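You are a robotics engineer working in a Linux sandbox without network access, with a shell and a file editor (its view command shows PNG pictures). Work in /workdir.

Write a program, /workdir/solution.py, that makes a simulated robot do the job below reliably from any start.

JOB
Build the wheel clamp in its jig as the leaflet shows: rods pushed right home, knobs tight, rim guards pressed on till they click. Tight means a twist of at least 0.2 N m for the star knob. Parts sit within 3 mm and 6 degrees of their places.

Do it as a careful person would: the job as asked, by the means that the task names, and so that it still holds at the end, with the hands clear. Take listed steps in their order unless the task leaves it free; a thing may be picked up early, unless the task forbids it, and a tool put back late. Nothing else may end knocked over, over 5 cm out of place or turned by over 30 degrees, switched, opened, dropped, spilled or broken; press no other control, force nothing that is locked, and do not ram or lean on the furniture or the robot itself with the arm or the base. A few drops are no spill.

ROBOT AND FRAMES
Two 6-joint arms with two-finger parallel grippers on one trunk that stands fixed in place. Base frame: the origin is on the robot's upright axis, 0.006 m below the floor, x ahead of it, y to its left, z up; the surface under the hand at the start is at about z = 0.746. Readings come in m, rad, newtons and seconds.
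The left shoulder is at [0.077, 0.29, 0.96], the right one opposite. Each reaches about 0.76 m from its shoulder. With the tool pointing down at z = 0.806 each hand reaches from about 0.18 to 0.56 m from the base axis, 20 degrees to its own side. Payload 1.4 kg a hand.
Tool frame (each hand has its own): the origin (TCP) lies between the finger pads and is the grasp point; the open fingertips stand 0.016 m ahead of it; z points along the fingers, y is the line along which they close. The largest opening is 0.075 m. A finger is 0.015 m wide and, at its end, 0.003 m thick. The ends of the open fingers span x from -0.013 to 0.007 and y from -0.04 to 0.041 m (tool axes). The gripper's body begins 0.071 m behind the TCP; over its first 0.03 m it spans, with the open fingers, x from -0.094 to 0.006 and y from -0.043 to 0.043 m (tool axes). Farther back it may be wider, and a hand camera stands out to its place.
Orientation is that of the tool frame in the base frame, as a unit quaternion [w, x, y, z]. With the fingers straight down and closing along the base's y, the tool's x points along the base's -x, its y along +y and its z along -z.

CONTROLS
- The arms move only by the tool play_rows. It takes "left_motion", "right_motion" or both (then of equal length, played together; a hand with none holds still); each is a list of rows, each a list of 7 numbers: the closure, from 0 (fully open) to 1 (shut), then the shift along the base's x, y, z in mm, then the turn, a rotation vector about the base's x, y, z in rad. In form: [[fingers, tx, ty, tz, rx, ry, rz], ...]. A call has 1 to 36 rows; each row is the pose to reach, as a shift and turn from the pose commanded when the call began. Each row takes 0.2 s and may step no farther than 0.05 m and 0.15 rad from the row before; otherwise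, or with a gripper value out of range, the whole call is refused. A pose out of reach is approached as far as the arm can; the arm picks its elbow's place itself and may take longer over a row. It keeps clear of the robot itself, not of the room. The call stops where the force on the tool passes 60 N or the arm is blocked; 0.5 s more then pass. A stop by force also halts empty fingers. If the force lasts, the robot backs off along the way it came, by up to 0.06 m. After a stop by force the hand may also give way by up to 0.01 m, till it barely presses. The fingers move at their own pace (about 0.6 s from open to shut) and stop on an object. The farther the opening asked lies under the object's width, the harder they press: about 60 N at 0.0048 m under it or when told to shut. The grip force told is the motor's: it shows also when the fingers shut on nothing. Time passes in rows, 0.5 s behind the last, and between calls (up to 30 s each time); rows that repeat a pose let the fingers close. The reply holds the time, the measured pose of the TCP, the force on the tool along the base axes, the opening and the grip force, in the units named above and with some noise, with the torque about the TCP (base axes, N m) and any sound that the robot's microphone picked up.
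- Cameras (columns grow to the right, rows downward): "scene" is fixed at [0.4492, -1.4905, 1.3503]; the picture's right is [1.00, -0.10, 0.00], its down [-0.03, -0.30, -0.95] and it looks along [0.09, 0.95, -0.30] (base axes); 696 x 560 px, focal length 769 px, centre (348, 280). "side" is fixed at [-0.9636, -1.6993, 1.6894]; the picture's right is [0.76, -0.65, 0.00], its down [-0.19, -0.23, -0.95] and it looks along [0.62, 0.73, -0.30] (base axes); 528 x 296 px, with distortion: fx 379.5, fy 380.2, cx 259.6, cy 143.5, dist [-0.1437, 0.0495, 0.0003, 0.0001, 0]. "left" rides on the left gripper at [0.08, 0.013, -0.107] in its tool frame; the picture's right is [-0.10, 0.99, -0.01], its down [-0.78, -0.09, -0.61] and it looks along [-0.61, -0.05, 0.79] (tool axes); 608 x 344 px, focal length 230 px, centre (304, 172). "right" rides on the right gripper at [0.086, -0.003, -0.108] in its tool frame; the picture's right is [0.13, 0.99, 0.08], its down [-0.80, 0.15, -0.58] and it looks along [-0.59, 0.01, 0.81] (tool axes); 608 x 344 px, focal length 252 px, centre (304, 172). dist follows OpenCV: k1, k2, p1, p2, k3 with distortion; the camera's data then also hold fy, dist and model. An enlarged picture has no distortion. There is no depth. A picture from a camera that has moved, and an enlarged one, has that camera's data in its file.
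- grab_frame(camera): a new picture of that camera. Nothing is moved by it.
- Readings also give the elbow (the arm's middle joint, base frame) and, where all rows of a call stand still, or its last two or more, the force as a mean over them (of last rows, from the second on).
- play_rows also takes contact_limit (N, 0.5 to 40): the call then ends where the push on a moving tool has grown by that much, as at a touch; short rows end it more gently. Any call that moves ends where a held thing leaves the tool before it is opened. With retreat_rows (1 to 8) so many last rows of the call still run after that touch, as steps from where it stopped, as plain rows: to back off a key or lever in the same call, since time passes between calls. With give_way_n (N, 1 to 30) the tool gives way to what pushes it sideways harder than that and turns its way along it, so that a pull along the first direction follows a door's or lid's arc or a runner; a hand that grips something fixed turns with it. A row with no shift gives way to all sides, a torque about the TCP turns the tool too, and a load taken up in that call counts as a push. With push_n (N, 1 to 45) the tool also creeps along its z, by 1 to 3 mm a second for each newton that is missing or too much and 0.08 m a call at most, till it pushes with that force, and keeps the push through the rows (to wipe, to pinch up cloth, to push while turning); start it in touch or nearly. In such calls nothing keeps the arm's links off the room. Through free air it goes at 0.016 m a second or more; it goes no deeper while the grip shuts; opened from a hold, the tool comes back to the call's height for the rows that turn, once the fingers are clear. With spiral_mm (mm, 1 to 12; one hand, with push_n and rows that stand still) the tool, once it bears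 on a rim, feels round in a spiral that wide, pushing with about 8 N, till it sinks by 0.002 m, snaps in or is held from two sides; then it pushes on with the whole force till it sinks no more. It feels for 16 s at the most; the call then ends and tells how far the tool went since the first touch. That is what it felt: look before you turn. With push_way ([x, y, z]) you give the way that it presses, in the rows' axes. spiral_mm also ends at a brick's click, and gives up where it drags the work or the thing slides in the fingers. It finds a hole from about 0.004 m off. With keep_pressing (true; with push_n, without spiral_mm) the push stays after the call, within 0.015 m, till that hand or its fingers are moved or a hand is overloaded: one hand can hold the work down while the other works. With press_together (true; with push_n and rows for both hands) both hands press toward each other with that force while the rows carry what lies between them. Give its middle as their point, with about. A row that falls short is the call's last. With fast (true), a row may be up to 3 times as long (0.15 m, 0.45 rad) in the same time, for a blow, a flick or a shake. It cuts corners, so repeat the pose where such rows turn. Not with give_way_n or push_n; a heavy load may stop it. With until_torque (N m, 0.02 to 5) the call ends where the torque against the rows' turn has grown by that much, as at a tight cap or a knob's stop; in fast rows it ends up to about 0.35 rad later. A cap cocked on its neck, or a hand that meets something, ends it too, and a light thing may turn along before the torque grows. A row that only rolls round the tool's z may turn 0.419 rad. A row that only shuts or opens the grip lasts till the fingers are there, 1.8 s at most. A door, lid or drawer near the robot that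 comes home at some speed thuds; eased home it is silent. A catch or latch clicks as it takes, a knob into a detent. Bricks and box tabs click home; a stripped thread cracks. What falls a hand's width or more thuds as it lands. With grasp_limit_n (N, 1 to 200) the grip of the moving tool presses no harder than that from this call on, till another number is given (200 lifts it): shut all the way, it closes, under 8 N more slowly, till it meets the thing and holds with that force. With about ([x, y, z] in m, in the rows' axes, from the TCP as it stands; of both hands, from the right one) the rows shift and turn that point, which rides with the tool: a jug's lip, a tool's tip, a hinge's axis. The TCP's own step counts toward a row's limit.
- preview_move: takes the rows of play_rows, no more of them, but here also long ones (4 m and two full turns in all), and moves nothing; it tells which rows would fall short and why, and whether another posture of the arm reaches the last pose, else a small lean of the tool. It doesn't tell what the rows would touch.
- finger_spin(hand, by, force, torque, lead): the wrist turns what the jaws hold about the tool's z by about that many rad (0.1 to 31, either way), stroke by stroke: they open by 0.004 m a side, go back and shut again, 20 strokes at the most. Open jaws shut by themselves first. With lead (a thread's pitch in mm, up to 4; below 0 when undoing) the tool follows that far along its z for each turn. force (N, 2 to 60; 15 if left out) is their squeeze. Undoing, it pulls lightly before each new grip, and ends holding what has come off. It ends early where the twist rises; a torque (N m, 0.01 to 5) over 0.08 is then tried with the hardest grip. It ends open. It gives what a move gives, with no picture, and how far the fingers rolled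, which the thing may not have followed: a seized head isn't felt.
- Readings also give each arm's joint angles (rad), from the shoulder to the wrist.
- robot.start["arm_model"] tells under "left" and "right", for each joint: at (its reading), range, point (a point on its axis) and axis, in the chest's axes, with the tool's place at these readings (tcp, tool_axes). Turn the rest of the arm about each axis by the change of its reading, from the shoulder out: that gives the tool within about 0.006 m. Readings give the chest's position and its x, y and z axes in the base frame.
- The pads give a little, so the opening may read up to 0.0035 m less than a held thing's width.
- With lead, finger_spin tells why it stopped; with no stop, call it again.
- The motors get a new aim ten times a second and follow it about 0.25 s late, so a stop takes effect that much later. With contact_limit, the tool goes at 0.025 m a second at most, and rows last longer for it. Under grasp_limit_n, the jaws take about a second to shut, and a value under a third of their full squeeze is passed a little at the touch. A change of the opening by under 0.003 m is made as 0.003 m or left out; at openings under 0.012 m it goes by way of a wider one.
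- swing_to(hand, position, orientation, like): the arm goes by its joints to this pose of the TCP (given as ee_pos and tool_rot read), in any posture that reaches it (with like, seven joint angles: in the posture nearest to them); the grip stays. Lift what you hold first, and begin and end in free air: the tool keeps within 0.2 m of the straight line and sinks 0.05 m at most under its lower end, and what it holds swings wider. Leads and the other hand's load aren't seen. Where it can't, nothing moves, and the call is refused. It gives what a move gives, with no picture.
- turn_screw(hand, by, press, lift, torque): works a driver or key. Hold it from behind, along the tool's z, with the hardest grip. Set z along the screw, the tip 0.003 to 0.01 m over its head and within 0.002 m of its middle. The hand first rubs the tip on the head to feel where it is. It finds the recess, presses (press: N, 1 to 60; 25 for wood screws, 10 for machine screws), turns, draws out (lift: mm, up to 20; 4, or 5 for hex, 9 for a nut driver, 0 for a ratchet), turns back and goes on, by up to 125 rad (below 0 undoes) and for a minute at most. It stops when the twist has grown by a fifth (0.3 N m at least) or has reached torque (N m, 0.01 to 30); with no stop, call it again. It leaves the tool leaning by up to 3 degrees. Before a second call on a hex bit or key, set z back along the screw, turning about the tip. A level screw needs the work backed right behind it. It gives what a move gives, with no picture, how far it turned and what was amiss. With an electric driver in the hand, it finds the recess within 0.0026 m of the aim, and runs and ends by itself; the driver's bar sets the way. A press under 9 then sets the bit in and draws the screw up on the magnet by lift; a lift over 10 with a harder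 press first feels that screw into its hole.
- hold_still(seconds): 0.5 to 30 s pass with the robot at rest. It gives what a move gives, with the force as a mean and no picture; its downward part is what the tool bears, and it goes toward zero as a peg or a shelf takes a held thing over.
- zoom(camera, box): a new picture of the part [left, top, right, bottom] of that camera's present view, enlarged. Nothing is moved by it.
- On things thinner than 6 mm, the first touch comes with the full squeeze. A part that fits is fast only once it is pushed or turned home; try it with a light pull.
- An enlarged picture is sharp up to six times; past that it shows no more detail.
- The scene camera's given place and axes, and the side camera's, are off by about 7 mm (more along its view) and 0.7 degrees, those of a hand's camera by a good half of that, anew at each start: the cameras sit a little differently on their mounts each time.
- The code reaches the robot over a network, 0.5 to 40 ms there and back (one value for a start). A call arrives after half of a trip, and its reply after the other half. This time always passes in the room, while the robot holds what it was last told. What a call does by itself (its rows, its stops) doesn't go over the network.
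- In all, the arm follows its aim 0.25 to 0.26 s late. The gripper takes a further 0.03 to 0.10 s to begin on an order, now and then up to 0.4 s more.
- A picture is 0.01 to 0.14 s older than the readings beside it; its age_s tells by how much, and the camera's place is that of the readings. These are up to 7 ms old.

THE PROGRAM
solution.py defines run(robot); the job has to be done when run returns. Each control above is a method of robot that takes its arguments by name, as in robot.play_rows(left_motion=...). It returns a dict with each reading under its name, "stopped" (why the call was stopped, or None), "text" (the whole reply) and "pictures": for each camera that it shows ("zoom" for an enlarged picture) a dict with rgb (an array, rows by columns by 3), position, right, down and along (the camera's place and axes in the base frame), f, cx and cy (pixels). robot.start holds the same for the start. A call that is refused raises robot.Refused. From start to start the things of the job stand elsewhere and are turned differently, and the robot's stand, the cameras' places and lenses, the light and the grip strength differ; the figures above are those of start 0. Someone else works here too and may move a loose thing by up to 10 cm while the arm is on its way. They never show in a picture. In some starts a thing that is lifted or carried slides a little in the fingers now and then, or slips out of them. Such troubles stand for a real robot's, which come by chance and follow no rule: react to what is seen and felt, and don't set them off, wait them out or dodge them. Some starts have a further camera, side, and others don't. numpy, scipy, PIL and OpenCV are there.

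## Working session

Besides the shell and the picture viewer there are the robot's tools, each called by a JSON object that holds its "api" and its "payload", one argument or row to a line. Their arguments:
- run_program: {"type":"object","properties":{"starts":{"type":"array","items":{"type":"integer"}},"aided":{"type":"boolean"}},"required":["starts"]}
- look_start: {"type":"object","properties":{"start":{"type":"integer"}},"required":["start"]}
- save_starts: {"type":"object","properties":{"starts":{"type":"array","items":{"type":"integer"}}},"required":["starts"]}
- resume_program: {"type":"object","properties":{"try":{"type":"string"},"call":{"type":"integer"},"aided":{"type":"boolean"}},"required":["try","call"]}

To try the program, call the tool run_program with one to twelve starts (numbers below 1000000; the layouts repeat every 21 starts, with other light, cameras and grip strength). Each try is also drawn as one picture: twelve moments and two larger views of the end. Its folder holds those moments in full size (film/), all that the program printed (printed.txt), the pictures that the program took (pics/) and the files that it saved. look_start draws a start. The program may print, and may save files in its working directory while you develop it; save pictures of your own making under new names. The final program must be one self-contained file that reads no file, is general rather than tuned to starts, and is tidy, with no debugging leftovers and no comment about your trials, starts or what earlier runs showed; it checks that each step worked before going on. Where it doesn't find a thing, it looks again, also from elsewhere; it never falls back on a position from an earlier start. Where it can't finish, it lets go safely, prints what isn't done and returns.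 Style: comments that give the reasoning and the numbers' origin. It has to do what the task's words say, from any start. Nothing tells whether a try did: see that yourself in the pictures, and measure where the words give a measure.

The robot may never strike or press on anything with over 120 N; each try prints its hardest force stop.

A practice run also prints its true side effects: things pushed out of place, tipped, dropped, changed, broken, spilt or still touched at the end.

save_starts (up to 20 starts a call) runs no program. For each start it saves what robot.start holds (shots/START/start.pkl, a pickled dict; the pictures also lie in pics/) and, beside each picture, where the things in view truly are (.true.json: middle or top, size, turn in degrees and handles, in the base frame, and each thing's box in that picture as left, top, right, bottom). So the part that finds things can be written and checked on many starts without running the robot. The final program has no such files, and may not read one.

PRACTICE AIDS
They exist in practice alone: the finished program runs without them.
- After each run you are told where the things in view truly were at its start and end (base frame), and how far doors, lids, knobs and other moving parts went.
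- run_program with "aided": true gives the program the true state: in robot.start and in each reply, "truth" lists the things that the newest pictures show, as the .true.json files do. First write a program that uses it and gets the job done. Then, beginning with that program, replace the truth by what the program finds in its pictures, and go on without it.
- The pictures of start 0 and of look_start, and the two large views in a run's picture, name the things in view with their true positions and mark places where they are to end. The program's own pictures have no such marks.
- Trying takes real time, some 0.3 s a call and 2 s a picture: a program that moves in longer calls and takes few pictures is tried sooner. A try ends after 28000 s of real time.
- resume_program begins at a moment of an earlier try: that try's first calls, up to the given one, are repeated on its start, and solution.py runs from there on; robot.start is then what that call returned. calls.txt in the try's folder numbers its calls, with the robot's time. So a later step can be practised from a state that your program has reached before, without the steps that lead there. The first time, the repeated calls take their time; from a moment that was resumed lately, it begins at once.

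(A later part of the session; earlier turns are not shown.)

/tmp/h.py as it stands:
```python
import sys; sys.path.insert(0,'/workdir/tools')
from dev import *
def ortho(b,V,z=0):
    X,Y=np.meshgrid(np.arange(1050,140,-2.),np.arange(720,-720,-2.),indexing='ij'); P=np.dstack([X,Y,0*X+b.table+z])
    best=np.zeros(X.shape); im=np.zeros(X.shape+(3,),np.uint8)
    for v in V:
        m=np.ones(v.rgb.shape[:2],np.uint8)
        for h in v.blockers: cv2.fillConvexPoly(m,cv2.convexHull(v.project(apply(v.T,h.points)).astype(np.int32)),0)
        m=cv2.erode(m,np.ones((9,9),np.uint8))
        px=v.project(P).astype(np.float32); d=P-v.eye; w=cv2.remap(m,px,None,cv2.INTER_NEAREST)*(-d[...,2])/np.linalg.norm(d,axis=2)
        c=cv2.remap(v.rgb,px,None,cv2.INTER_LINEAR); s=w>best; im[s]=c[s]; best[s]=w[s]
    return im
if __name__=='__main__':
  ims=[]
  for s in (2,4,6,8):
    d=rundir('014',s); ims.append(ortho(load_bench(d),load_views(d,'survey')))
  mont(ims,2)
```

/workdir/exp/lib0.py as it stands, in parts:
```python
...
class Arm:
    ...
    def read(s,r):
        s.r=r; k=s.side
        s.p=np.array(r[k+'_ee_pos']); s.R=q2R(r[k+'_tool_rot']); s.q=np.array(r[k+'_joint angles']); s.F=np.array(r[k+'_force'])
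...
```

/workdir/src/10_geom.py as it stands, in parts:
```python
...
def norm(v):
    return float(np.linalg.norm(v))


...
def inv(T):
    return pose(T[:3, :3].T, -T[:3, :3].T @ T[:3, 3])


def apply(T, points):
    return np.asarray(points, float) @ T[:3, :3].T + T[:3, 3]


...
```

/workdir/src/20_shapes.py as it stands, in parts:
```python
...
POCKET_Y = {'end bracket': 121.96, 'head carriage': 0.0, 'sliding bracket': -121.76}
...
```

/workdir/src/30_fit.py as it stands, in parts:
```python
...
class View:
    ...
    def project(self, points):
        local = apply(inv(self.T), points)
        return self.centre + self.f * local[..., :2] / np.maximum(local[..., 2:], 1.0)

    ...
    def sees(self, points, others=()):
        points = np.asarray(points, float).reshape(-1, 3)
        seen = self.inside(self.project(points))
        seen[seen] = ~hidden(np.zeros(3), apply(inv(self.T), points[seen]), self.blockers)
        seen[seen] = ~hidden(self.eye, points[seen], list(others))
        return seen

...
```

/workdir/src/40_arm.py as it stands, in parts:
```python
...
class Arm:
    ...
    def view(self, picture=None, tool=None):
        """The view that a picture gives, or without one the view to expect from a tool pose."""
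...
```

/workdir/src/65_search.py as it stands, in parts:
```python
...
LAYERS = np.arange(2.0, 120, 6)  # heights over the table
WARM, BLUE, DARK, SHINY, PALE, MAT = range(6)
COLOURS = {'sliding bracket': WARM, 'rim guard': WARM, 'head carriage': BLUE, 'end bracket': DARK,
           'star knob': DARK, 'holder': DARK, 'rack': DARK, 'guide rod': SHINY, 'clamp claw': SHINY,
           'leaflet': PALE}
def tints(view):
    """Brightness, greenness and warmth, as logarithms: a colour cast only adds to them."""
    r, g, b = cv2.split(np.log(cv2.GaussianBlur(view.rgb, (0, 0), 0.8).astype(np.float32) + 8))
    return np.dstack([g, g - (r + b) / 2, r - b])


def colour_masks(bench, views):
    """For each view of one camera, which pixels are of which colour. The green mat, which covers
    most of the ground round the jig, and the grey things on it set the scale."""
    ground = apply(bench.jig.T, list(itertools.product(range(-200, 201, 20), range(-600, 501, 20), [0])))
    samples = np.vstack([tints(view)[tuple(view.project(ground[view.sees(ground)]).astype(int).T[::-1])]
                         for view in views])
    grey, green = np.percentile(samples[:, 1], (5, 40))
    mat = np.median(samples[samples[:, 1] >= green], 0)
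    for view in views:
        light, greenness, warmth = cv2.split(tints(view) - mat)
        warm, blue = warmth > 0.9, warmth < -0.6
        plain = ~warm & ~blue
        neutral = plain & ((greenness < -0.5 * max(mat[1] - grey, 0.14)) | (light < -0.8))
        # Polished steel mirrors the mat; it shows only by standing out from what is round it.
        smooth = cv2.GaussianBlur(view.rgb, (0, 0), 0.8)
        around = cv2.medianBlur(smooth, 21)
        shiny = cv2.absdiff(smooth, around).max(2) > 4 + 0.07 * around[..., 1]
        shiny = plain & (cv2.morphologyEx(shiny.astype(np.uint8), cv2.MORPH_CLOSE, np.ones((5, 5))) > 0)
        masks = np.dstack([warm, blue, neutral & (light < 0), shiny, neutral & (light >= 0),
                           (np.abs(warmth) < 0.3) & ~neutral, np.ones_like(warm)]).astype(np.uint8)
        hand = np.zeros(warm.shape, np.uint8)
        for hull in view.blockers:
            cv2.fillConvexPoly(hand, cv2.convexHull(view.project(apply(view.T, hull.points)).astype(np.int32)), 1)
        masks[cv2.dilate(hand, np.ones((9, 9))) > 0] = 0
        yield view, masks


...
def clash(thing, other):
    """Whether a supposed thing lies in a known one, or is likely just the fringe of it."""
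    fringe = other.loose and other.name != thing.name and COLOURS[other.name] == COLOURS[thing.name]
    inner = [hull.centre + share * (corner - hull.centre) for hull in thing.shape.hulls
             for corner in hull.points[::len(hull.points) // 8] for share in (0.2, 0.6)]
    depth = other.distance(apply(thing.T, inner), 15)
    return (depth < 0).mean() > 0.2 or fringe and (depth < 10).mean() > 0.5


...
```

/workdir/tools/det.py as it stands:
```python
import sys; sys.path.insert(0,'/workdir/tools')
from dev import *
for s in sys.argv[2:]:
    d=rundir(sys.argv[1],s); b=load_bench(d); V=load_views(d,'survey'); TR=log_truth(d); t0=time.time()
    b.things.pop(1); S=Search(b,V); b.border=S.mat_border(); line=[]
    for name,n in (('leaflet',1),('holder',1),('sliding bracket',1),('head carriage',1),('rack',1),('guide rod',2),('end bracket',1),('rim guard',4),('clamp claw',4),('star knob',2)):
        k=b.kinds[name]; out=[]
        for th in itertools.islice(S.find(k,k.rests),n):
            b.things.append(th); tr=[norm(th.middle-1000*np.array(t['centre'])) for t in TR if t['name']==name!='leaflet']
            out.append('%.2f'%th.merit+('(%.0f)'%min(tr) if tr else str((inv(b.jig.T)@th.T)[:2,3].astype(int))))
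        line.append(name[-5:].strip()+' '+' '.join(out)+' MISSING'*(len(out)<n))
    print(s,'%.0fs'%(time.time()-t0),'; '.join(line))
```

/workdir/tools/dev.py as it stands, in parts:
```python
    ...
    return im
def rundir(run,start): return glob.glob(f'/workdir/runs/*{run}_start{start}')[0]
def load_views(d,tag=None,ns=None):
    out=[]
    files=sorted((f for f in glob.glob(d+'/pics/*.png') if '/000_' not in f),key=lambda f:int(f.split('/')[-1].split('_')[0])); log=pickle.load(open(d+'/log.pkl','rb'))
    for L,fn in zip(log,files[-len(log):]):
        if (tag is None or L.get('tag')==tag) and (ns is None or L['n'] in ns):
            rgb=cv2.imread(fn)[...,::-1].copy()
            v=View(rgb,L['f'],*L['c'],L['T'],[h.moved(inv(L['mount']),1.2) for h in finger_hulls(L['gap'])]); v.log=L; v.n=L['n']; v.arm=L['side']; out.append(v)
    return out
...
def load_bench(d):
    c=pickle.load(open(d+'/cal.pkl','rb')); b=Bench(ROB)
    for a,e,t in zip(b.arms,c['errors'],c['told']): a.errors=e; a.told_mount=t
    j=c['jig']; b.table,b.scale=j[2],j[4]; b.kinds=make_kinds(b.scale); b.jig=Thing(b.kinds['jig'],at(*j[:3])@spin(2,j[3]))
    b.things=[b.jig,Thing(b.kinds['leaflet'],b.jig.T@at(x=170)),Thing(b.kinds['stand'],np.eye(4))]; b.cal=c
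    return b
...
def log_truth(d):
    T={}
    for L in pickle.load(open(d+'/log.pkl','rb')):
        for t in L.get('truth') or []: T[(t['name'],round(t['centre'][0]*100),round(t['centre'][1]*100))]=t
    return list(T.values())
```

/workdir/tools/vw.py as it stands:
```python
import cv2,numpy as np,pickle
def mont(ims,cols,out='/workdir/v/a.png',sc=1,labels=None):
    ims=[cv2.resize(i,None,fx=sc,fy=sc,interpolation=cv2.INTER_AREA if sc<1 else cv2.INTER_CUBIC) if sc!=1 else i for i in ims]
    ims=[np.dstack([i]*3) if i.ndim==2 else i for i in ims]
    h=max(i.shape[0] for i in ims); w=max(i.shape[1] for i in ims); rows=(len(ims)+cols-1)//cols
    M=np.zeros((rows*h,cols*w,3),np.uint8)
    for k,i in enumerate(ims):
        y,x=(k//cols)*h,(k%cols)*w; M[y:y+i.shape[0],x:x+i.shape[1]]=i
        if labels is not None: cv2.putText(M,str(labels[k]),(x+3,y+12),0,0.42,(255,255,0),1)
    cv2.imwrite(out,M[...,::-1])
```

{"api": "run_program", "payload": {
  "starts": [10,11,12,13,14,15,16,17,18,19],
  "aided": true
}}

```text
start 10: the program ran to its end; ended at 187 s after 98 calls; force stops 0; side effects: none; picture: runs/015_start10/film.png
truly, at the start (base frame, m): end bracket middle [0.38, 0.405, 0.755], turned -12.0 degrees; head carriage middle [0.293, 0.28, 0.761], turned -172.0 degrees; sliding bracket middle [0.592, 0.355, 0.761], turned 106.0 degrees; guide rod middle [0.259, 0.016, 0.759], turned 175.0 degrees; guide rod middle [0.347, -0.029, 0.746], turned 175.0 degrees; clamp claw middle [0.486, -0.345, 0.771], turned -160.0 degrees; clamp claw middle [0.589, -0.344, 0.771], turned 135.0 degrees; clamp claw middle [0.389, -0.475, 0.771], turned -144.0 degrees; clamp claw middle [0.423, -0.242, 0.771], turned 27.0 degrees; star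 knob middle [0.495, -0.278, 0.754], turned -57.0 degrees; star knob middle [0.423, -0.37, 0.754], turned 22.0 degrees; rim guard middle [0.239, -0.175, 0.748], turned -142.0 degrees; rim guard middle [0.251, -0.239, 0.758], turned -108.0 degrees; rim guard middle [0.188, -0.281, 0.748], turned -109.0 degrees; rim guard middle [0.222, -0.451, 0.75], turned -81.0 degrees; leaflet middle [0.685, 0.032, 0.872], turned -82.0 degrees
truly, at the end (base frame, m): end bracket middle [0.38, 0.405, 0.755], turned -12.0 degrees; head carriage middle [0.293, 0.28, 0.761], turned -172.0 degrees; sliding bracket middle [0.592, 0.355, 0.761], turned 106.0 degrees; guide rod middle [0.259, 0.016, 0.759], turned 175.0 degrees; guide rod middle [0.347, -0.029, 0.746], turned 175.0 degrees; clamp claw middle [0.486, -0.345, 0.771], turned -160.0 degrees; clamp claw middle [0.589, -0.344, 0.771], turned 135.0 degrees; clamp claw middle [0.389, -0.475, 0.771], turned -144.0 degrees; clamp claw middle [0.423, -0.242, 0.771], turned 27.0 degrees; star knob middle [0.495, -0.278, 0.754], turned -57.0 degrees; star knob middle [0.423, -0.37, 0.754], turned 22.0 degrees; rim guard middle [0.239, -0.175, 0.748], turned -142.0 degrees; rim guard middle [0.251, -0.239, 0.758], turned -108.0 degrees; rim guard middle [0.188, -0.281, 0.748], turned -109.0 degrees; rim guard middle [0.222, -0.451, 0.75], turned -81.0 degrees

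start 11: the program ran to its end; ended at 175 s after 98 calls; force stops 0; side effects: none; picture: runs/015_start11/film.png
truly, at the start (base frame, m): end bracket middle [0.734, 0.126, 0.757], turned 102.0 degrees; head carriage middle [0.46, 0.256, 0.764], turned -33.0 degrees; sliding bracket middle [0.736, 0.271, 0.764], turned -108.0 degrees; guide rod middle [0.351, -0.042, 0.748], turned -4.0 degrees; guide rod middle [0.428, -0.056, 0.762], turned -5.0 degrees; clamp claw middle [0.432, -0.281, 0.773], turned -167.0 degrees; clamp claw middle [0.463, -0.092, 0.773], turned 165.0 degrees; clamp claw middle [0.5, -0.329, 0.773], turned 21.0 degrees; clamp claw middle [0.364, -0.249, 0.773], turned -175.0 degrees; star knob middle [0.597, -0.385, 0.757], turned 7.0 degrees; star knob middle [0.547, -0.558, 0.757], turned -85.0 degrees; rim guard middle [0.336, -0.291, 0.751], turned 119.0 degrees; rim guard middle [0.367, -0.413, 0.759], turned 111.0 degrees; rim guard middle [0.36, -0.476, 0.759], turned -157.0 degrees; rim guard middle [0.316, -0.56, 0.751], turned 155.0 degrees
truly, at the end (base frame, m): end bracket middle [0.734, 0.126, 0.757], turned 102.0 degrees; head carriage middle [0.46, 0.256, 0.764], turned -33.0 degrees; sliding bracket middle [0.736, 0.271, 0.764], turned -108.0 degrees; guide rod middle [0.351, -0.042, 0.748], turned -4.0 degrees; guide rod middle [0.428, -0.056, 0.762], turned -5.0 degrees; clamp claw middle [0.432, -0.281, 0.773], turned -167.0 degrees; clamp claw middle [0.463, -0.092, 0.773], turned 165.0 degrees; clamp claw middle [0.5, -0.329, 0.773], turned 21.0 degrees; clamp claw middle [0.364, -0.249, 0.773], turned -175.0 degrees; star knob middle [0.597, -0.385, 0.757], turned 7.0 degrees; star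 knob middle [0.547, -0.558, 0.757], turned -85.0 degrees; rim guard middle [0.336, -0.291, 0.751], turned 119.0 degrees; rim guard middle [0.367, -0.413, 0.759], turned 111.0 degrees; rim guard middle [0.36, -0.476, 0.759], turned -157.0 degrees; rim guard middle [0.316, -0.56, 0.751], turned 155.0 degrees

start 12: the program ran to its end; ended at 174 s after 99 calls; force stops 0; side effects: none; picture: runs/015_start12/film.png
truly, at the start (base frame, m): end bracket middle [0.345, 0.506, 0.746], turned -114.0 degrees; head carriage middle [0.242, 0.305, 0.753], turned -21.0 degrees; sliding bracket middle [0.443, 0.295, 0.753], turned -112.0 degrees; guide rod middle [0.26, 0.036, 0.751], turned 7.0 degrees; guide rod middle [0.308, 0.041, 0.751], turned 7.0 degrees; clamp claw middle [0.475, -0.341, 0.763], turned 96.0 degrees; clamp claw middle [0.497, -0.144, 0.763], turned 16.0 degrees; clamp claw middle [0.533, -0.313, 0.763], turned 29.0 degrees; clamp claw middle [0.427, -0.407, 0.763], turned 1.0 degrees; star knob middle [0.594, -0.286, 0.746], turned -27.0 degrees; star knob middle [0.727, -0.286, 0.746], turned -81.0 degrees; rim guard middle [0.381, -0.165, 0.74], turned -106.0 degrees; rim guard middle [0.3, -0.349, 0.75], turned -101.0 degrees; rim guard middle [0.268, -0.329, 0.74], turned -148.0 degrees; rim guard middle [0.352, -0.515, 0.74], turned 73.0 degrees; leaflet middle [0.729, 0.042, 0.863], turned -82.0 degrees
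truly, at the end (base frame, m): end bracket middle [0.345, 0.506, 0.746], turned -114.0 degrees; head carriage middle [0.242, 0.305, 0.753], turned -21.0 degrees; sliding bracket middle [0.443, 0.295, 0.753], turned -112.0 degrees; guide rod middle [0.26, 0.036, 0.751], turned 7.0 degrees; guide rod middle [0.308, 0.041, 0.751], turned 7.0 degrees; clamp claw middle [0.475, -0.341, 0.763], turned 96.0 degrees; clamp claw middle [0.497, -0.144, 0.763], turned 16.0 degrees; clamp claw middle [0.533, -0.313, 0.763], turned 29.0 degrees; clamp claw middle [0.427, -0.407, 0.763], turned 1.0 degrees; star knob middle [0.594, -0.286, 0.746], turned -27.0 degrees; star knob middle [0.727, -0.286, 0.746], turned -81.0 degrees; rim guard middle [0.381, -0.165, 0.74], turned -106.0 degrees; rim guard middle [0.3, -0.349, 0.75], turned -101.0 degrees; rim guard middle [0.268, -0.329, 0.74], turned -148.0 degrees; rim guard middle [0.352, -0.515, 0.74], turned 73.0 degrees

start 13: the program ran to its end; ended at 181 s after 99 calls; force stops 0; side effects: none; picture: runs/015_start13/film.png
truly, at the start (base frame, m): end bracket middle [0.521, 0.319, 0.756], turned 36.0 degrees; head carriage middle [0.32, 0.354, 0.763], turned 36.0 degrees; sliding bracket middle [0.354, 0.492, 0.763], turned 62.0 degrees; guide rod middle [0.213, 0.057, 0.748], turned 2.0 degrees; guide rod middle [0.327, -0.015, 0.748], turned -5.0 degrees; clamp claw middle [0.357, -0.242, 0.772], turned -123.0 degrees; clamp claw middle [0.572, 0.014, 0.772], turned -96.0 degrees; clamp claw middle [0.41, -0.197, 0.772], turned 11.0 degrees; clamp claw middle [0.422, -0.306, 0.772], turned -64.0 degrees; star knob middle [0.507, -0.132, 0.756], turned 17.0 degrees; star knob middle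 [0.524, -0.21, 0.756], turned -17.0 degrees; rim guard middle [0.276, -0.155, 0.75], turned 26.0 degrees; rim guard middle [0.252, -0.253, 0.759], turned -107.0 degrees; rim guard middle [0.237, -0.364, 0.758], turned 168.0 degrees; rim guard middle [0.286, -0.478, 0.75], turned 40.0 degrees
truly, at the end (base frame, m): end bracket middle [0.521, 0.319, 0.756], turned 36.0 degrees; head carriage middle [0.32, 0.354, 0.763], turned 36.0 degrees; sliding bracket middle [0.354, 0.492, 0.763], turned 62.0 degrees; guide rod middle [0.213, 0.057, 0.748], turned 2.0 degrees; guide rod middle [0.327, -0.015, 0.748], turned -5.0 degrees; clamp claw middle [0.357, -0.242, 0.772], turned -123.0 degrees; clamp claw middle [0.572, 0.014, 0.772], turned -96.0 degrees; clamp claw middle [0.41, -0.197, 0.772], turned 11.0 degrees; clamp claw middle [0.422, -0.306, 0.772], turned -64.0 degrees; star knob middle [0.507, -0.132, 0.756], turned 17.0 degrees; star knob middle [0.524, -0.21, 0.756], turned -17.0 degrees; rim guard middle [0.276, -0.155, 0.75], turned 26.0 degrees; rim guard middle [0.252, -0.253, 0.759], turned -107.0 degrees; rim guard middle [0.237, -0.364, 0.758], turned 168.0 degrees; rim guard middle [0.286, -0.478, 0.75], turned 40.0 degrees

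start 14: the program ran to its end; ended at 187 s after 98 calls; force stops 0; side effects: none; picture: runs/015_start14/film.png
truly, at the start (base frame, m): end bracket middle [0.527, 0.324, 0.751], turned -23.0 degrees; head carriage middle [0.314, 0.227, 0.758], turned -77.0 degrees; sliding bracket middle [0.412, 0.396, 0.758], turned 24.0 degrees; guide rod middle [0.238, 0.002, 0.743], turned 1.0 degrees; guide rod middle [0.352, -0.012, 0.743], turned -2.0 degrees; clamp claw middle [0.597, -0.341, 0.767], turned 52.0 degrees; clamp claw middle [0.637, -0.288, 0.767], turned 19.0 degrees; clamp claw middle [0.437, -0.212, 0.767], turned 59.0 degrees; clamp claw middle [0.517, -0.313, 0.767], turned -64.0 degrees; star knob middle [0.3, -0.438, 0.758], turned -140.0 degrees; star knob middle [0.448, -0.386, 0.751], turned 170.0 degrees; rim guard middle [0.284, -0.155, 0.745], turned -131.0 degrees; rim guard middle [0.245, -0.258, 0.745], turned 7.0 degrees; rim guard middle [0.367, -0.194, 0.745], turned -106.0 degrees; rim guard middle [0.4, -0.555, 0.745], turned -117.0 degrees
truly, at the end (base frame, m): end bracket middle [0.527, 0.324, 0.751], turned -23.0 degrees; head carriage middle [0.314, 0.227, 0.758], turned -77.0 degrees; sliding bracket middle [0.412, 0.396, 0.758], turned 24.0 degrees; guide rod middle [0.238, 0.002, 0.743], turned 1.0 degrees; guide rod middle [0.352, -0.012, 0.743], turned -2.0 degrees; clamp claw middle [0.597, -0.341, 0.767], turned 52.0 degrees; clamp claw middle [0.637, -0.288, 0.767], turned 19.0 degrees; clamp claw middle [0.437, -0.212, 0.767], turned 59.0 degrees; clamp claw middle [0.517, -0.313, 0.767], turned -64.0 degrees; star knob middle [0.3, -0.438, 0.758], turned -140.0 degrees; star knob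 middle [0.448, -0.386, 0.751], turned 170.0 degrees; rim guard middle [0.284, -0.155, 0.745], turned -131.0 degrees; rim guard middle [0.245, -0.258, 0.745], turned 7.0 degrees; rim guard middle [0.367, -0.194, 0.745], turned -106.0 degrees; rim guard middle [0.4, -0.555, 0.745], turned -117.0 degrees

start 15: the program ran to its end; ended at 184 s after 99 calls; force stops 0; side effects: none; picture: runs/015_start15/film.png
truly, at the start (base frame, m): end bracket middle [0.531, 0.46, 0.761], turned -106.0 degrees; head carriage middle [0.425, 0.235, 0.767], turned -63.0 degrees; sliding bracket middle [0.667, 0.257, 0.767], turned 16.0 degrees; guide rod middle [0.46, -0.003, 0.752], turned 177.0 degrees; guide rod middle [0.417, -0.001, 0.765], turned 179.0 degrees; clamp claw middle [0.506, -0.064, 0.784], turned 37.0 degrees; clamp claw middle [0.685, -0.014, 0.777], turned -56.0 degrees; clamp claw middle [0.668, -0.233, 0.777], turned 71.0 degrees; clamp claw middle [0.373, -0.339, 0.784], turned 130.0 degrees; star knob middle [0.502, -0.267, 0.76], turned -34.0 degrees; star knob middle [0.603, -0.287, 0.76], turned 131.0 degrees; rim guard middle [0.405, -0.187, 0.754], turned 166.0 degrees; rim guard middle [0.357, -0.222, 0.754], turned -54.0 degrees; rim guard middle [0.35, -0.388, 0.762], turned 167.0 degrees; rim guard middle [0.359, -0.579, 0.754], turned 110.0 degrees
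truly, at the end (base frame, m): end bracket middle [0.531, 0.46, 0.761], turned -106.0 degrees; head carriage middle [0.425, 0.235, 0.767], turned -63.0 degrees; sliding bracket middle [0.667, 0.257, 0.767], turned 16.0 degrees; guide rod middle [0.46, -0.003, 0.752], turned 177.0 degrees; guide rod middle [0.417, -0.001, 0.765], turned 179.0 degrees; clamp claw middle [0.506, -0.064, 0.784], turned 37.0 degrees; clamp claw middle [0.685, -0.014, 0.777], turned -56.0 degrees; clamp claw middle [0.668, -0.233, 0.777], turned 71.0 degrees; clamp claw middle [0.373, -0.339, 0.784], turned 130.0 degrees; star knob middle [0.502, -0.267, 0.76], turned -34.0 degrees; star knob middle [0.603, -0.287, 0.76], turned 131.0 degrees; rim guard middle [0.405, -0.187, 0.754], turned 166.0 degrees; rim guard middle [0.357, -0.222, 0.754], turned -54.0 degrees; rim guard middle [0.35, -0.388, 0.762], turned 167.0 degrees; rim guard middle [0.359, -0.579, 0.754], turned 110.0 degrees

start 16: the program ran to its end; ended at 188 s after 100 calls; force stops 0; side effects: none; picture: runs/015_start16/film.png
truly, at the start (base frame, m): end bracket middle [0.69, 0.275, 0.745], turned 115.0 degrees; head carriage middle [0.402, 0.263, 0.752], turned 16.0 degrees; sliding bracket middle [0.569, 0.173, 0.752], turned 78.0 degrees; guide rod middle [0.3, 0.027, 0.737], turned 173.0 degrees; guide rod middle [0.403, -0.033, 0.737], turned 172.0 degrees; clamp claw middle [0.488, -0.415, 0.761], turned -168.0 degrees; clamp claw middle [0.539, -0.499, 0.761], turned 163.0 degrees; clamp claw middle [0.357, -0.265, 0.761], turned 153.0 degrees; clamp claw middle [0.33, -0.219, 0.761], turned -89.0 degrees; star knob middle [0.758, -0.387, 0.745], turned -74.0 degrees; star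 knob middle [0.472, -0.457, 0.745], turned -20.0 degrees; rim guard middle [0.289, -0.288, 0.739], turned -136.0 degrees; rim guard middle [0.322, -0.394, 0.747], turned -75.0 degrees; rim guard middle [0.323, -0.346, 0.749], turned -86.0 degrees; rim guard middle [0.279, -0.588, 0.739], turned 175.0 degrees
truly, at the end (base frame, m): end bracket middle [0.69, 0.275, 0.745], turned 115.0 degrees; head carriage middle [0.402, 0.263, 0.752], turned 16.0 degrees; sliding bracket middle [0.569, 0.173, 0.752], turned 78.0 degrees; guide rod middle [0.3, 0.027, 0.737], turned 173.0 degrees; guide rod middle [0.403, -0.033, 0.737], turned 172.0 degrees; clamp claw middle [0.488, -0.415, 0.761], turned -168.0 degrees; clamp claw middle [0.539, -0.499, 0.761], turned 163.0 degrees; clamp claw middle [0.357, -0.265, 0.761], turned 153.0 degrees; clamp claw middle [0.33, -0.219, 0.761], turned -89.0 degrees; star knob middle [0.758, -0.387, 0.745], turned -74.0 degrees; star knob middle [0.472, -0.457, 0.745], turned -20.0 degrees; rim guard middle [0.289, -0.288, 0.739], turned -136.0 degrees; rim guard middle [0.322, -0.394, 0.747], turned -75.0 degrees; rim guard middle [0.323, -0.346, 0.749], turned -86.0 degrees; rim guard middle [0.279, -0.588, 0.739], turned 175.0 degrees

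start 17: the program ran to its end; ended at 181 s after 100 calls; force stops 0; side effects: none; picture: runs/015_start17/film.png
truly, at the start (base frame, m): end bracket middle [0.617, 0.36, 0.747], turned -119.0 degrees; head carriage middle [0.382, 0.421, 0.754], turned 25.0 degrees; sliding bracket middle [0.421, 0.208, 0.754], turned -88.0 degrees; guide rod middle [0.415, -0.055, 0.739], turned 173.0 degrees; guide rod middle [0.371, -0.016, 0.752], turned 174.0 degrees; clamp claw middle [0.446, -0.467, 0.763], turned 127.0 degrees; clamp claw middle [0.318, -0.223, 0.763], turned -101.0 degrees; clamp claw middle [0.598, -0.2, 0.763], turned 57.0 degrees; clamp claw middle [0.408, -0.341, 0.763], turned 126.0 degrees; star knob middle [0.622, -0.141, 0.747], turned 16.0 degrees; star knob middle [0.559, -0.382, 0.747], turned -38.0 degrees; rim guard middle [0.286, -0.323, 0.751], turned -113.0 degrees; rim guard middle [0.246, -0.362, 0.741], turned 70.0 degrees; rim guard middle [0.357, -0.529, 0.741], turned 103.0 degrees; rim guard middle [0.389, -0.416, 0.741], turned 137.0 degrees
truly, at the end (base frame, m): end bracket middle [0.617, 0.36, 0.747], turned -119.0 degrees; head carriage middle [0.382, 0.421, 0.754], turned 25.0 degrees; sliding bracket middle [0.421, 0.208, 0.754], turned -88.0 degrees; guide rod middle [0.415, -0.055, 0.739], turned 173.0 degrees; guide rod middle [0.371, -0.016, 0.752], turned 174.0 degrees; clamp claw middle [0.446, -0.467, 0.763], turned 127.0 degrees; clamp claw middle [0.318, -0.223, 0.763], turned -101.0 degrees; clamp claw middle [0.598, -0.2, 0.763], turned 57.0 degrees; clamp claw middle [0.408, -0.341, 0.763], turned 126.0 degrees; star knob middle [0.622, -0.141, 0.747], turned 16.0 degrees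; star knob middle [0.559, -0.382, 0.747], turned -38.0 degrees; rim guard middle [0.286, -0.323, 0.751], turned -113.0 degrees; rim guard middle [0.246, -0.362, 0.741], turned 70.0 degrees; rim guard middle [0.357, -0.529, 0.741], turned 103.0 degrees; rim guard middle [0.389, -0.416, 0.741], turned 137.0 degrees

start 18: the program ran to its end; ended at 159 s after 97 calls; force stops 0; side effects: none; picture: runs/015_start18/film.png
truly, at the start (base frame, m): end bracket middle [0.443, 0.393, 0.75], turned 95.0 degrees; head carriage middle [0.513, 0.478, 0.757], turned -76.0 degrees; sliding bracket middle [0.346, 0.637, 0.757], turned -108.0 degrees; guide rod middle [0.315, 0.187, 0.755], turned -174.0 degrees; guide rod middle [0.363, 0.192, 0.755], turned -174.0 degrees; clamp claw middle [0.566, -0.223, 0.766], turned 54.0 degrees; clamp claw middle [0.593, -0.023, 0.766], turned 107.0 degrees; clamp claw middle [0.494, -0.163, 0.766], turned 26.0 degrees; clamp claw middle [0.705, -0.102, 0.766], turned 38.0 degrees; star knob middle [0.361, -0.121, 0.757], turned -49.0 degrees; star knob middle [0.62, -0.131, 0.749], turned 8.0 degrees; rim guard middle [0.395, 0.004, 0.744], turned 102.0 degrees; rim guard middle [0.631, 0.106, 0.746], turned -106.0 degrees; rim guard middle [0.319, -0.196, 0.744], turned 128.0 degrees; rim guard middle [0.35, -0.238, 0.751], turned -41.0 degrees
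truly, at the end (base frame, m): end bracket middle [0.443, 0.393, 0.75], turned 95.0 degrees; head carriage middle [0.513, 0.478, 0.757], turned -76.0 degrees; sliding bracket middle [0.346, 0.637, 0.757], turned -108.0 degrees; guide rod middle [0.315, 0.187, 0.755], turned -174.0 degrees; guide rod middle [0.363, 0.192, 0.755], turned -174.0 degrees; clamp claw middle [0.566, -0.223, 0.766], turned 54.0 degrees; clamp claw middle [0.593, -0.023, 0.766], turned 107.0 degrees; clamp claw middle [0.494, -0.163, 0.766], turned 26.0 degrees; clamp claw middle [0.705, -0.102, 0.766], turned 38.0 degrees; star knob middle [0.361, -0.121, 0.757], turned -49.0 degrees; star knob middle [0.62, -0.131, 0.749], turned 8.0 degrees; rim guard middle [0.395, 0.004, 0.744], turned 102.0 degrees; rim guard middle [0.631, 0.106, 0.746], turned -106.0 degrees; rim guard middle [0.319, -0.196, 0.744], turned 128.0 degrees; rim guard middle [0.35, -0.238, 0.751], turned -41.0 degrees

start 19: the program ran to its end; ended at 190 s after 99 calls; force stops 0; side effects: none; picture: runs/015_start19/film.png
truly, at the start (base frame, m): end bracket middle [0.491, 0.375, 0.747], turned -74.0 degrees; head carriage middle [0.416, 0.209, 0.754], turned -1.0 degrees; sliding bracket middle [0.625, 0.173, 0.754], turned 59.0 degrees; guide rod middle [0.29, -0.043, 0.739], turned 172.0 degrees; guide rod middle [0.397, -0.058, 0.739], turned 172.0 degrees; clamp claw middle [0.613, -0.222, 0.763], turned -162.0 degrees; clamp claw middle [0.326, -0.228, 0.763], turned -1.0 degrees; clamp claw middle [0.508, -0.321, 0.763], turned -60.0 degrees; clamp claw middle [0.438, -0.481, 0.763], turned -55.0 degrees; star knob middle [0.6, -0.311, 0.747], turned -151.0 degrees; star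 knob middle [0.729, -0.408, 0.747], turned 2.0 degrees; rim guard middle [0.268, -0.256, 0.741], turned -22.0 degrees; rim guard middle [0.305, -0.371, 0.749], turned 58.0 degrees; rim guard middle [0.243, -0.477, 0.741], turned 169.0 degrees; rim guard middle [0.344, -0.586, 0.741], turned 145.0 degrees
truly, at the end (base frame, m): end bracket middle [0.491, 0.375, 0.747], turned -74.0 degrees; head carriage middle [0.416, 0.209, 0.754], turned -1.0 degrees; sliding bracket middle [0.625, 0.173, 0.754], turned 59.0 degrees; guide rod middle [0.29, -0.043, 0.739], turned 172.0 degrees; guide rod middle [0.397, -0.058, 0.739], turned 172.0 degrees; clamp claw middle [0.613, -0.222, 0.763], turned -162.0 degrees; clamp claw middle [0.326, -0.228, 0.763], turned -1.0 degrees; clamp claw middle [0.508, -0.321, 0.763], turned -60.0 degrees; clamp claw middle [0.438, -0.481, 0.763], turned -55.0 degrees; star knob middle [0.6, -0.311, 0.747], turned -151.0 degrees; star knob middle [0.729, -0.408, 0.747], turned 2.0 degrees; rim guard middle [0.268, -0.256, 0.741], turned -22.0 degrees; rim guard middle [0.305, -0.371, 0.749], turned 58.0 degrees; rim guard middle [0.243, -0.477, 0.741], turned 169.0 degrees; rim guard middle [0.344, -0.586, 0.741], turned 145.0 degrees
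```

```bash
cd /workdir && sed -i "s#def rundir(run,start): return glob.glob(f'/workdir/runs/\*{run}_start{start}')\[0\]#def rundir(run,start): return glob.glob(f'/workdir/runs/*{run if run!=\"S\" else 14+int(start)//10}_start{start}')[0]#" tools/dev.py && cat > /tmp/d2.py <<'E'
import sys; sys.path.insert(0,'/workdir/tools')
from dev import *
for s in range(20):
    d=rundir('S',s); b=load_bench(d); V=load_views(d,'survey'); TR=log_truth(d); out=[]
    for side,name in (('right','rim guard'),('left','sliding bracket')):
        views=[v for v in V if v.arm==side]; TI=[tints(v) for v in views]
        ground = apply(b.jig.T, list(itertools.product(range(-200, 201, 20), range(-600, 501, 20), [0])))
        samples = np.vstack([t[tuple(view.project(ground[view.sees(ground)]).astype(int).T[::-1])] for t,view in zip(TI,views)])
        grey, green = np.percentile(samples[:, 1], (5, 40)); mat = np.median(samples[samples[:, 1] >= green], 0)
        R=[]
        for t in TR:
            if t['name']!=name: continue
            c=1000*np.array(t['centre'])
            for v,ti in zip(views,TI):
                if v.sees(c)[0] and norm(v.eye-c)<450:
                    x,y=v.project(c).astype(int); p=(ti[max(y-12,0):y+12,max(x-12,0):x+12]-mat).reshape(-1,3)
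                    red=p[:,2]/2-p[:,1]; k=red>0.6*red.max()
                    if red.max()>0.6: R.append(np.median(p[k],0))
        R=np.array(R); out.append('%s r-g %s g-b %s w %s'%(name[:3],np.percentile(R[:,2]/2-R[:,1],(10,90)),np.percentile(R[:,2]/2+R[:,1],(10,90)),np.percentile(R[:,2],(10,90))) if len(R) else '')
    print(s,*out)
E
python3 /tmp/d2.py
```

```text
0 rim r-g [1.16 1.23] g-b [-0.02  0.01] w [1.15 1.23] sli r-g [0.69 0.79] g-b [0.25 0.41] w [0.95 1.2 ]
1 rim r-g [1.38 1.5 ] g-b [0.14 0.22] w [1.52 1.72] sli r-g [0.89 0.93] g-b [0.69 0.72] w [1.59 1.65]
2 rim r-g [1.64 1.8 ] g-b [-0.45 -0.41] w [1.22 1.36] sli r-g [0.87 0.94] g-b [0.17 0.35] w [1.05 1.28]
3 rim r-g [1.28 1.4 ] g-b [-0.55 -0.51] w [0.77 0.86] sli r-g [0.73 0.82] g-b [0.11 0.2 ] w [0.84 1.02]
4 rim r-g [1.08 1.18] g-b [0.33 0.41] w [1.41 1.58] sli r-g [0.46 0.55] g-b [0.37 0.42] w [0.86 0.95]
5 rim r-g [1.44 1.56] g-b [-0.29 -0.25] w [1.18 1.29] sli r-g [0.72 0.75] g-b [0.33 0.43] w [1.05 1.18]
6 rim r-g [1.55 1.63] g-b [-0.44 -0.41] w [1.12 1.21] sli r-g [0.96 0.96] g-b [0.02 0.02] w [0.98 0.98]
7 rim r-g [1.2  1.32] g-b [-0.26 -0.24] w [0.95 1.06] sli r-g [0.66 0.75] g-b [0.46 0.65] w [1.13 1.37]
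8 rim r-g [1.33 1.39] g-b [-0.36 -0.34] w [0.99 1.03] sli r-g [0.7  0.79] g-b [0.32 0.46] w [1.04 1.24]
9 rim r-g [1.22 1.3 ] g-b [0.37 0.45] w [1.58 1.76] sli r-g [0.8  0.83] g-b [0.44 0.48] w [1.24 1.31]
10 rim r-g [1.48 1.72] g-b [-0.44 -0.37] w [1.11 1.28] sli r-g [0.69 0.77] g-b [0.19 0.34] w [0.89 1.08]
11 rim r-g [1.35 1.45] g-b [-0.32 -0.28] w [1.06 1.14] sli r-g [0.79 0.81] g-b [0.69 0.87] w [1.47 1.68]
12 rim r-g [1.19 1.28] g-b [-0.46 -0.42] w [0.77 0.82] sli r-g [0.69 0.8 ] g-b [0.3  0.45] w [1.   1.25]
13 rim r-g [1.55 1.69] g-b [-0.52 -0.47] w [1.06 1.17] sli r-g [0.86 0.91] g-b [0.65 0.97] w [1.51 1.87]
14 rim r-g [1.19 1.28] g-b [0.13 0.2 ] w [1.31 1.48] sli r-g [0.8  0.87] g-b [0.6  1.06] w [1.4  1.92]
15 rim r-g [1.47 1.59] g-b [-0.49 -0.44] w [1.03 1.1 ] sli r-g [0.81 0.84] g-b [0.31 0.36] w [1.11 1.2 ]
16 rim r-g [1.31 1.39] g-b [0.18 0.24] w [1.49 1.63] sli r-g [0.65 0.67] g-b [0.33 0.39] w [0.99 1.06]
17 rim r-g [1.03 1.11] g-b [0.06 0.11] w [1.08 1.22] sli r-g [0.7  0.78] g-b [0.09 0.15] w [0.8  0.93]
18 rim r-g [1.39 1.49] g-b [-0.11 -0.09] w [1.28 1.39] sli r-g [0.63 0.63] g-b [0.66 0.66] w [1.29 1.29]
19 rim r-g [1.16 1.24] g-b [0.19 0.26] w [1.35 1.49] sli r-g [0.63 0.69] g-b [0.76 0.84] w [1.4  1.52]
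```

```bash
cd /workdir && python3 - <<'E'
p='src/65_search.py'; s=open(p).read()
s=s.replace("WARM, BLUE, DARK, SHINY, PALE, MAT = range(6)","RED, WARM, BLUE, DARK, SHINY, PALE, MAT = range(7)").replace("'rim guard': WARM","'rim guard': RED")
s=s.replace("warm, blue = warmth > 0.9, warmth < -0.6","red, warm, blue = warmth / 2 - greenness > 0.9, warmth > 0.7, warmth < -0.6")
s=s.replace("np.dstack([warm, blue,","np.dstack([red, warm, blue,")
s=s.replace("fringe = other.loose and other.name != thing.name and COLOURS[other.name] == COLOURS[thing.name]","fringe = other.name == 'leaflet' or other.loose and other.name in POCKET_Y")
s=s.replace("(depth < 10).mean() > 0.5","(depth < 14).mean() > 0.5")
open(p,'w').write(s)
p='tools/det.py'; s=open(p).read()
s=s.replace("out.append('%.2f'%th.merit+('(%.0f)'%min(tr) if tr else str((inv(b.jig.T)@th.T)[:2,3].astype(int))))","out.append('%.1f'%th.merit+('(%.0f)'%min(tr) if tr and min(tr)>18 else ''))")
s=s.replace("line.append(name[-5:].strip()+' '+","line.append(name[-3:].strip()+' '+")
open(p,'w').write(s)
E
python3 tools/det.py S 0 1 2 3 4 5 6 7 8 9 > /tmp/o1 & python3 tools/det.py S 10 11 12 13 14 15 16 17 18 19 > /tmp/o2; wait; cat /tmp/o1 /tmp/o2
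```

```text
0 5s let 1.6; der 1.4; ket 1.4; age 1.4; ack 1.3; rod 1.2 1.1; ket 1.2; ard 1.1 1.1 1.1 1.0; law 1.2 1.1 1.1 1.0; nob 1.4 1.1
1 7s let 1.4; der 1.4; ket 1.0; age 1.3; ack 1.0; rod 1.1 1.0; ket 1.1; ard 1.2 1.1 1.4 1.3(779); law 1.1 1.1 1.1 0.9; nob 1.3 1.2
2 5s let 1.3; der 1.4; ket 1.4; age 1.4; ack 1.3; rod 1.2 1.1; ket 1.4; ard 1.4 1.3 1.1 1.0; law 1.1 1.1 1.1 1.0; nob 1.3 1.1
3 9s let 1.4; der 1.4; ket 1.4; age 1.4; ack 1.3; rod 1.2 1.2; ket 1.4; ard 1.2 1.2 1.4 1.4; law 1.2 1.1 1.1 0.9; nob 1.3 1.0
4 9s let 1.4; der 1.5; ket 1.4; age 1.4; ack 1.0; rod 1.0 1.0; ket 1.3; ard 1.2 1.2 1.2 1.1; law 1.2 1.1 1.0 1.0; nob 1.3 1.1
5 6s let 1.5; der 1.5; ket 1.2; age 1.4; ack 1.4; rod 1.3 1.2; ket 1.2; ard 1.2 1.2 1.1 1.0; law 1.1 1.1 1.0 1.0; nob 1.3 1.2
6 7s let 1.2; der 1.4; ket 1.1; age 1.2; ack 1.3; rod 1.2 1.0; ket 1.3; ard 1.0 1.0 1.0 1.2(816); law 1.1 1.0 0.9 0.9; nob 1.1 1.1
7 7s let 1.6; der 1.5; ket 1.2; age 1.2; ack 1.1; rod 1.3 1.0; ket 1.4; ard 1.4 1.1 1.0 1.0; law 1.1 1.1 1.0 0.9; nob 1.4 1.3
8 7s let 1.1; der 1.3; ket 1.4; age 1.4; ack 1.0; rod 1.1 1.0; ket 1.3; ard 1.1 1.1 1.0 1.1; law 1.2 1.2 1.1 0.9; nob 1.2 1.2
9 7s let 1.5; der 1.6; ket 1.4; age 1.3; ack 1.2; rod 1.3 1.1; ket 1.4; ard 1.3 1.3 1.0 1.2; law 1.2 1.2 1.2 1.0; nob 1.4 1.2
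10 6s let 1.5; der 1.4; ket 1.3; age 1.4; ack 1.2; rod 1.3 1.1(24); ket 1.4; ard 1.2 1.2 1.1 1.5; law 1.3 1.2 1.2 1.1; nob 1.4 1.2
11 7s let 1.6; der 1.3; ket 1.1; age 1.3; ack 1.2; rod 1.1 1.0; ket 1.1; ard 1.2 1.1 1.0 1.0; law 1.1 1.1 1.1 0.9; nob 1.3 1.3
12 6s let 1.5; der 1.4; ket 1.4; age 1.4; ack 1.0; rod 1.0 1.0; ket 1.5; ard 1.2 1.2 1.4 1.2; law 1.3 1.2 1.1 1.1; nob 1.4 1.1
13 7s let 1.6; der 1.4; ket 1.5; age 1.4; ack 1.3; rod 1.3 1.1; ket 1.3; ard 1.2 1.1 1.3 1.0; law 1.3 1.3 1.1 1.1; nob 1.4 1.3
14 7s let 1.5; der 1.6; ket 1.3; age 1.3; ack 1.4; rod 1.2 1.1; ket 1.3; ard 1.3 1.3 1.2 1.1; law 1.3 1.1 1.1 1.1; nob 1.6 1.0
15 6s let 1.4; der 1.5; ket 1.3; age 1.4; ack 1.1; rod 1.2 1.1; ket 1.3; ard 1.1 1.1 1.0 1.0; law 1.1 1.1 0.9 0.9; nob 1.3 1.3
16 6s let 1.4; der 1.5; ket 1.3; age 1.5; ack 1.3; rod 1.2 1.0; ket 1.2; ard 1.1 1.1 1.0 1.5; law 1.3 1.3 1.2 1.2; nob 1.5 1.3
17 7s let 1.5; der 1.4; ket 1.4; age 1.4; ack 1.1; rod 1.1 1.0; ket 1.3; ard 1.0 1.3 1.1 1.0; law 1.2 1.1 1.0 0.9; nob 1.3 1.2
18 6s let 1.3; der 1.5; ket 1.4; age 1.3; ack 1.3; rod 1.3 1.2(319); ket 1.3; ard 1.2 1.2 1.1 1.0; law 1.2 1.1 1.1 1.1; nob 1.4 0.7(407)
19 5s let 1.4; der 1.6; ket 1.3; age 1.3; ack 1.3; rod 1.2 1.2; ket 1.3; ard 1.3 1.2 1.1 1.1; law 1.3 1.3 1.2 1.1; nob 1.5 1.3
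```

```bash
cd /workdir && rm -f v/a.png; python3 /tmp/d1.py S 1 6 18 8
```

```text
1 rim guard 1.2523873 [709.04 679.34 742.53] 58.164984239972455 731.7233812461528 [('sliding bracket', np.float64(9.0))]
6 rim guard 1.1583667 [780.49 486.24 746.73] 170.44967203902502 740.1752849078928 [('sliding bracket', np.float64(17.0))]
18 guide rod 1.2375314 [680.25 219.47 741.77] 268.84916398447524 736.3617426372753 [('leaflet', np.float64(12.0))]
18 star knob 0.70573366 [ 932.06 -391.62  751.33] 57.56453256117959 736.3617426372753 []
```

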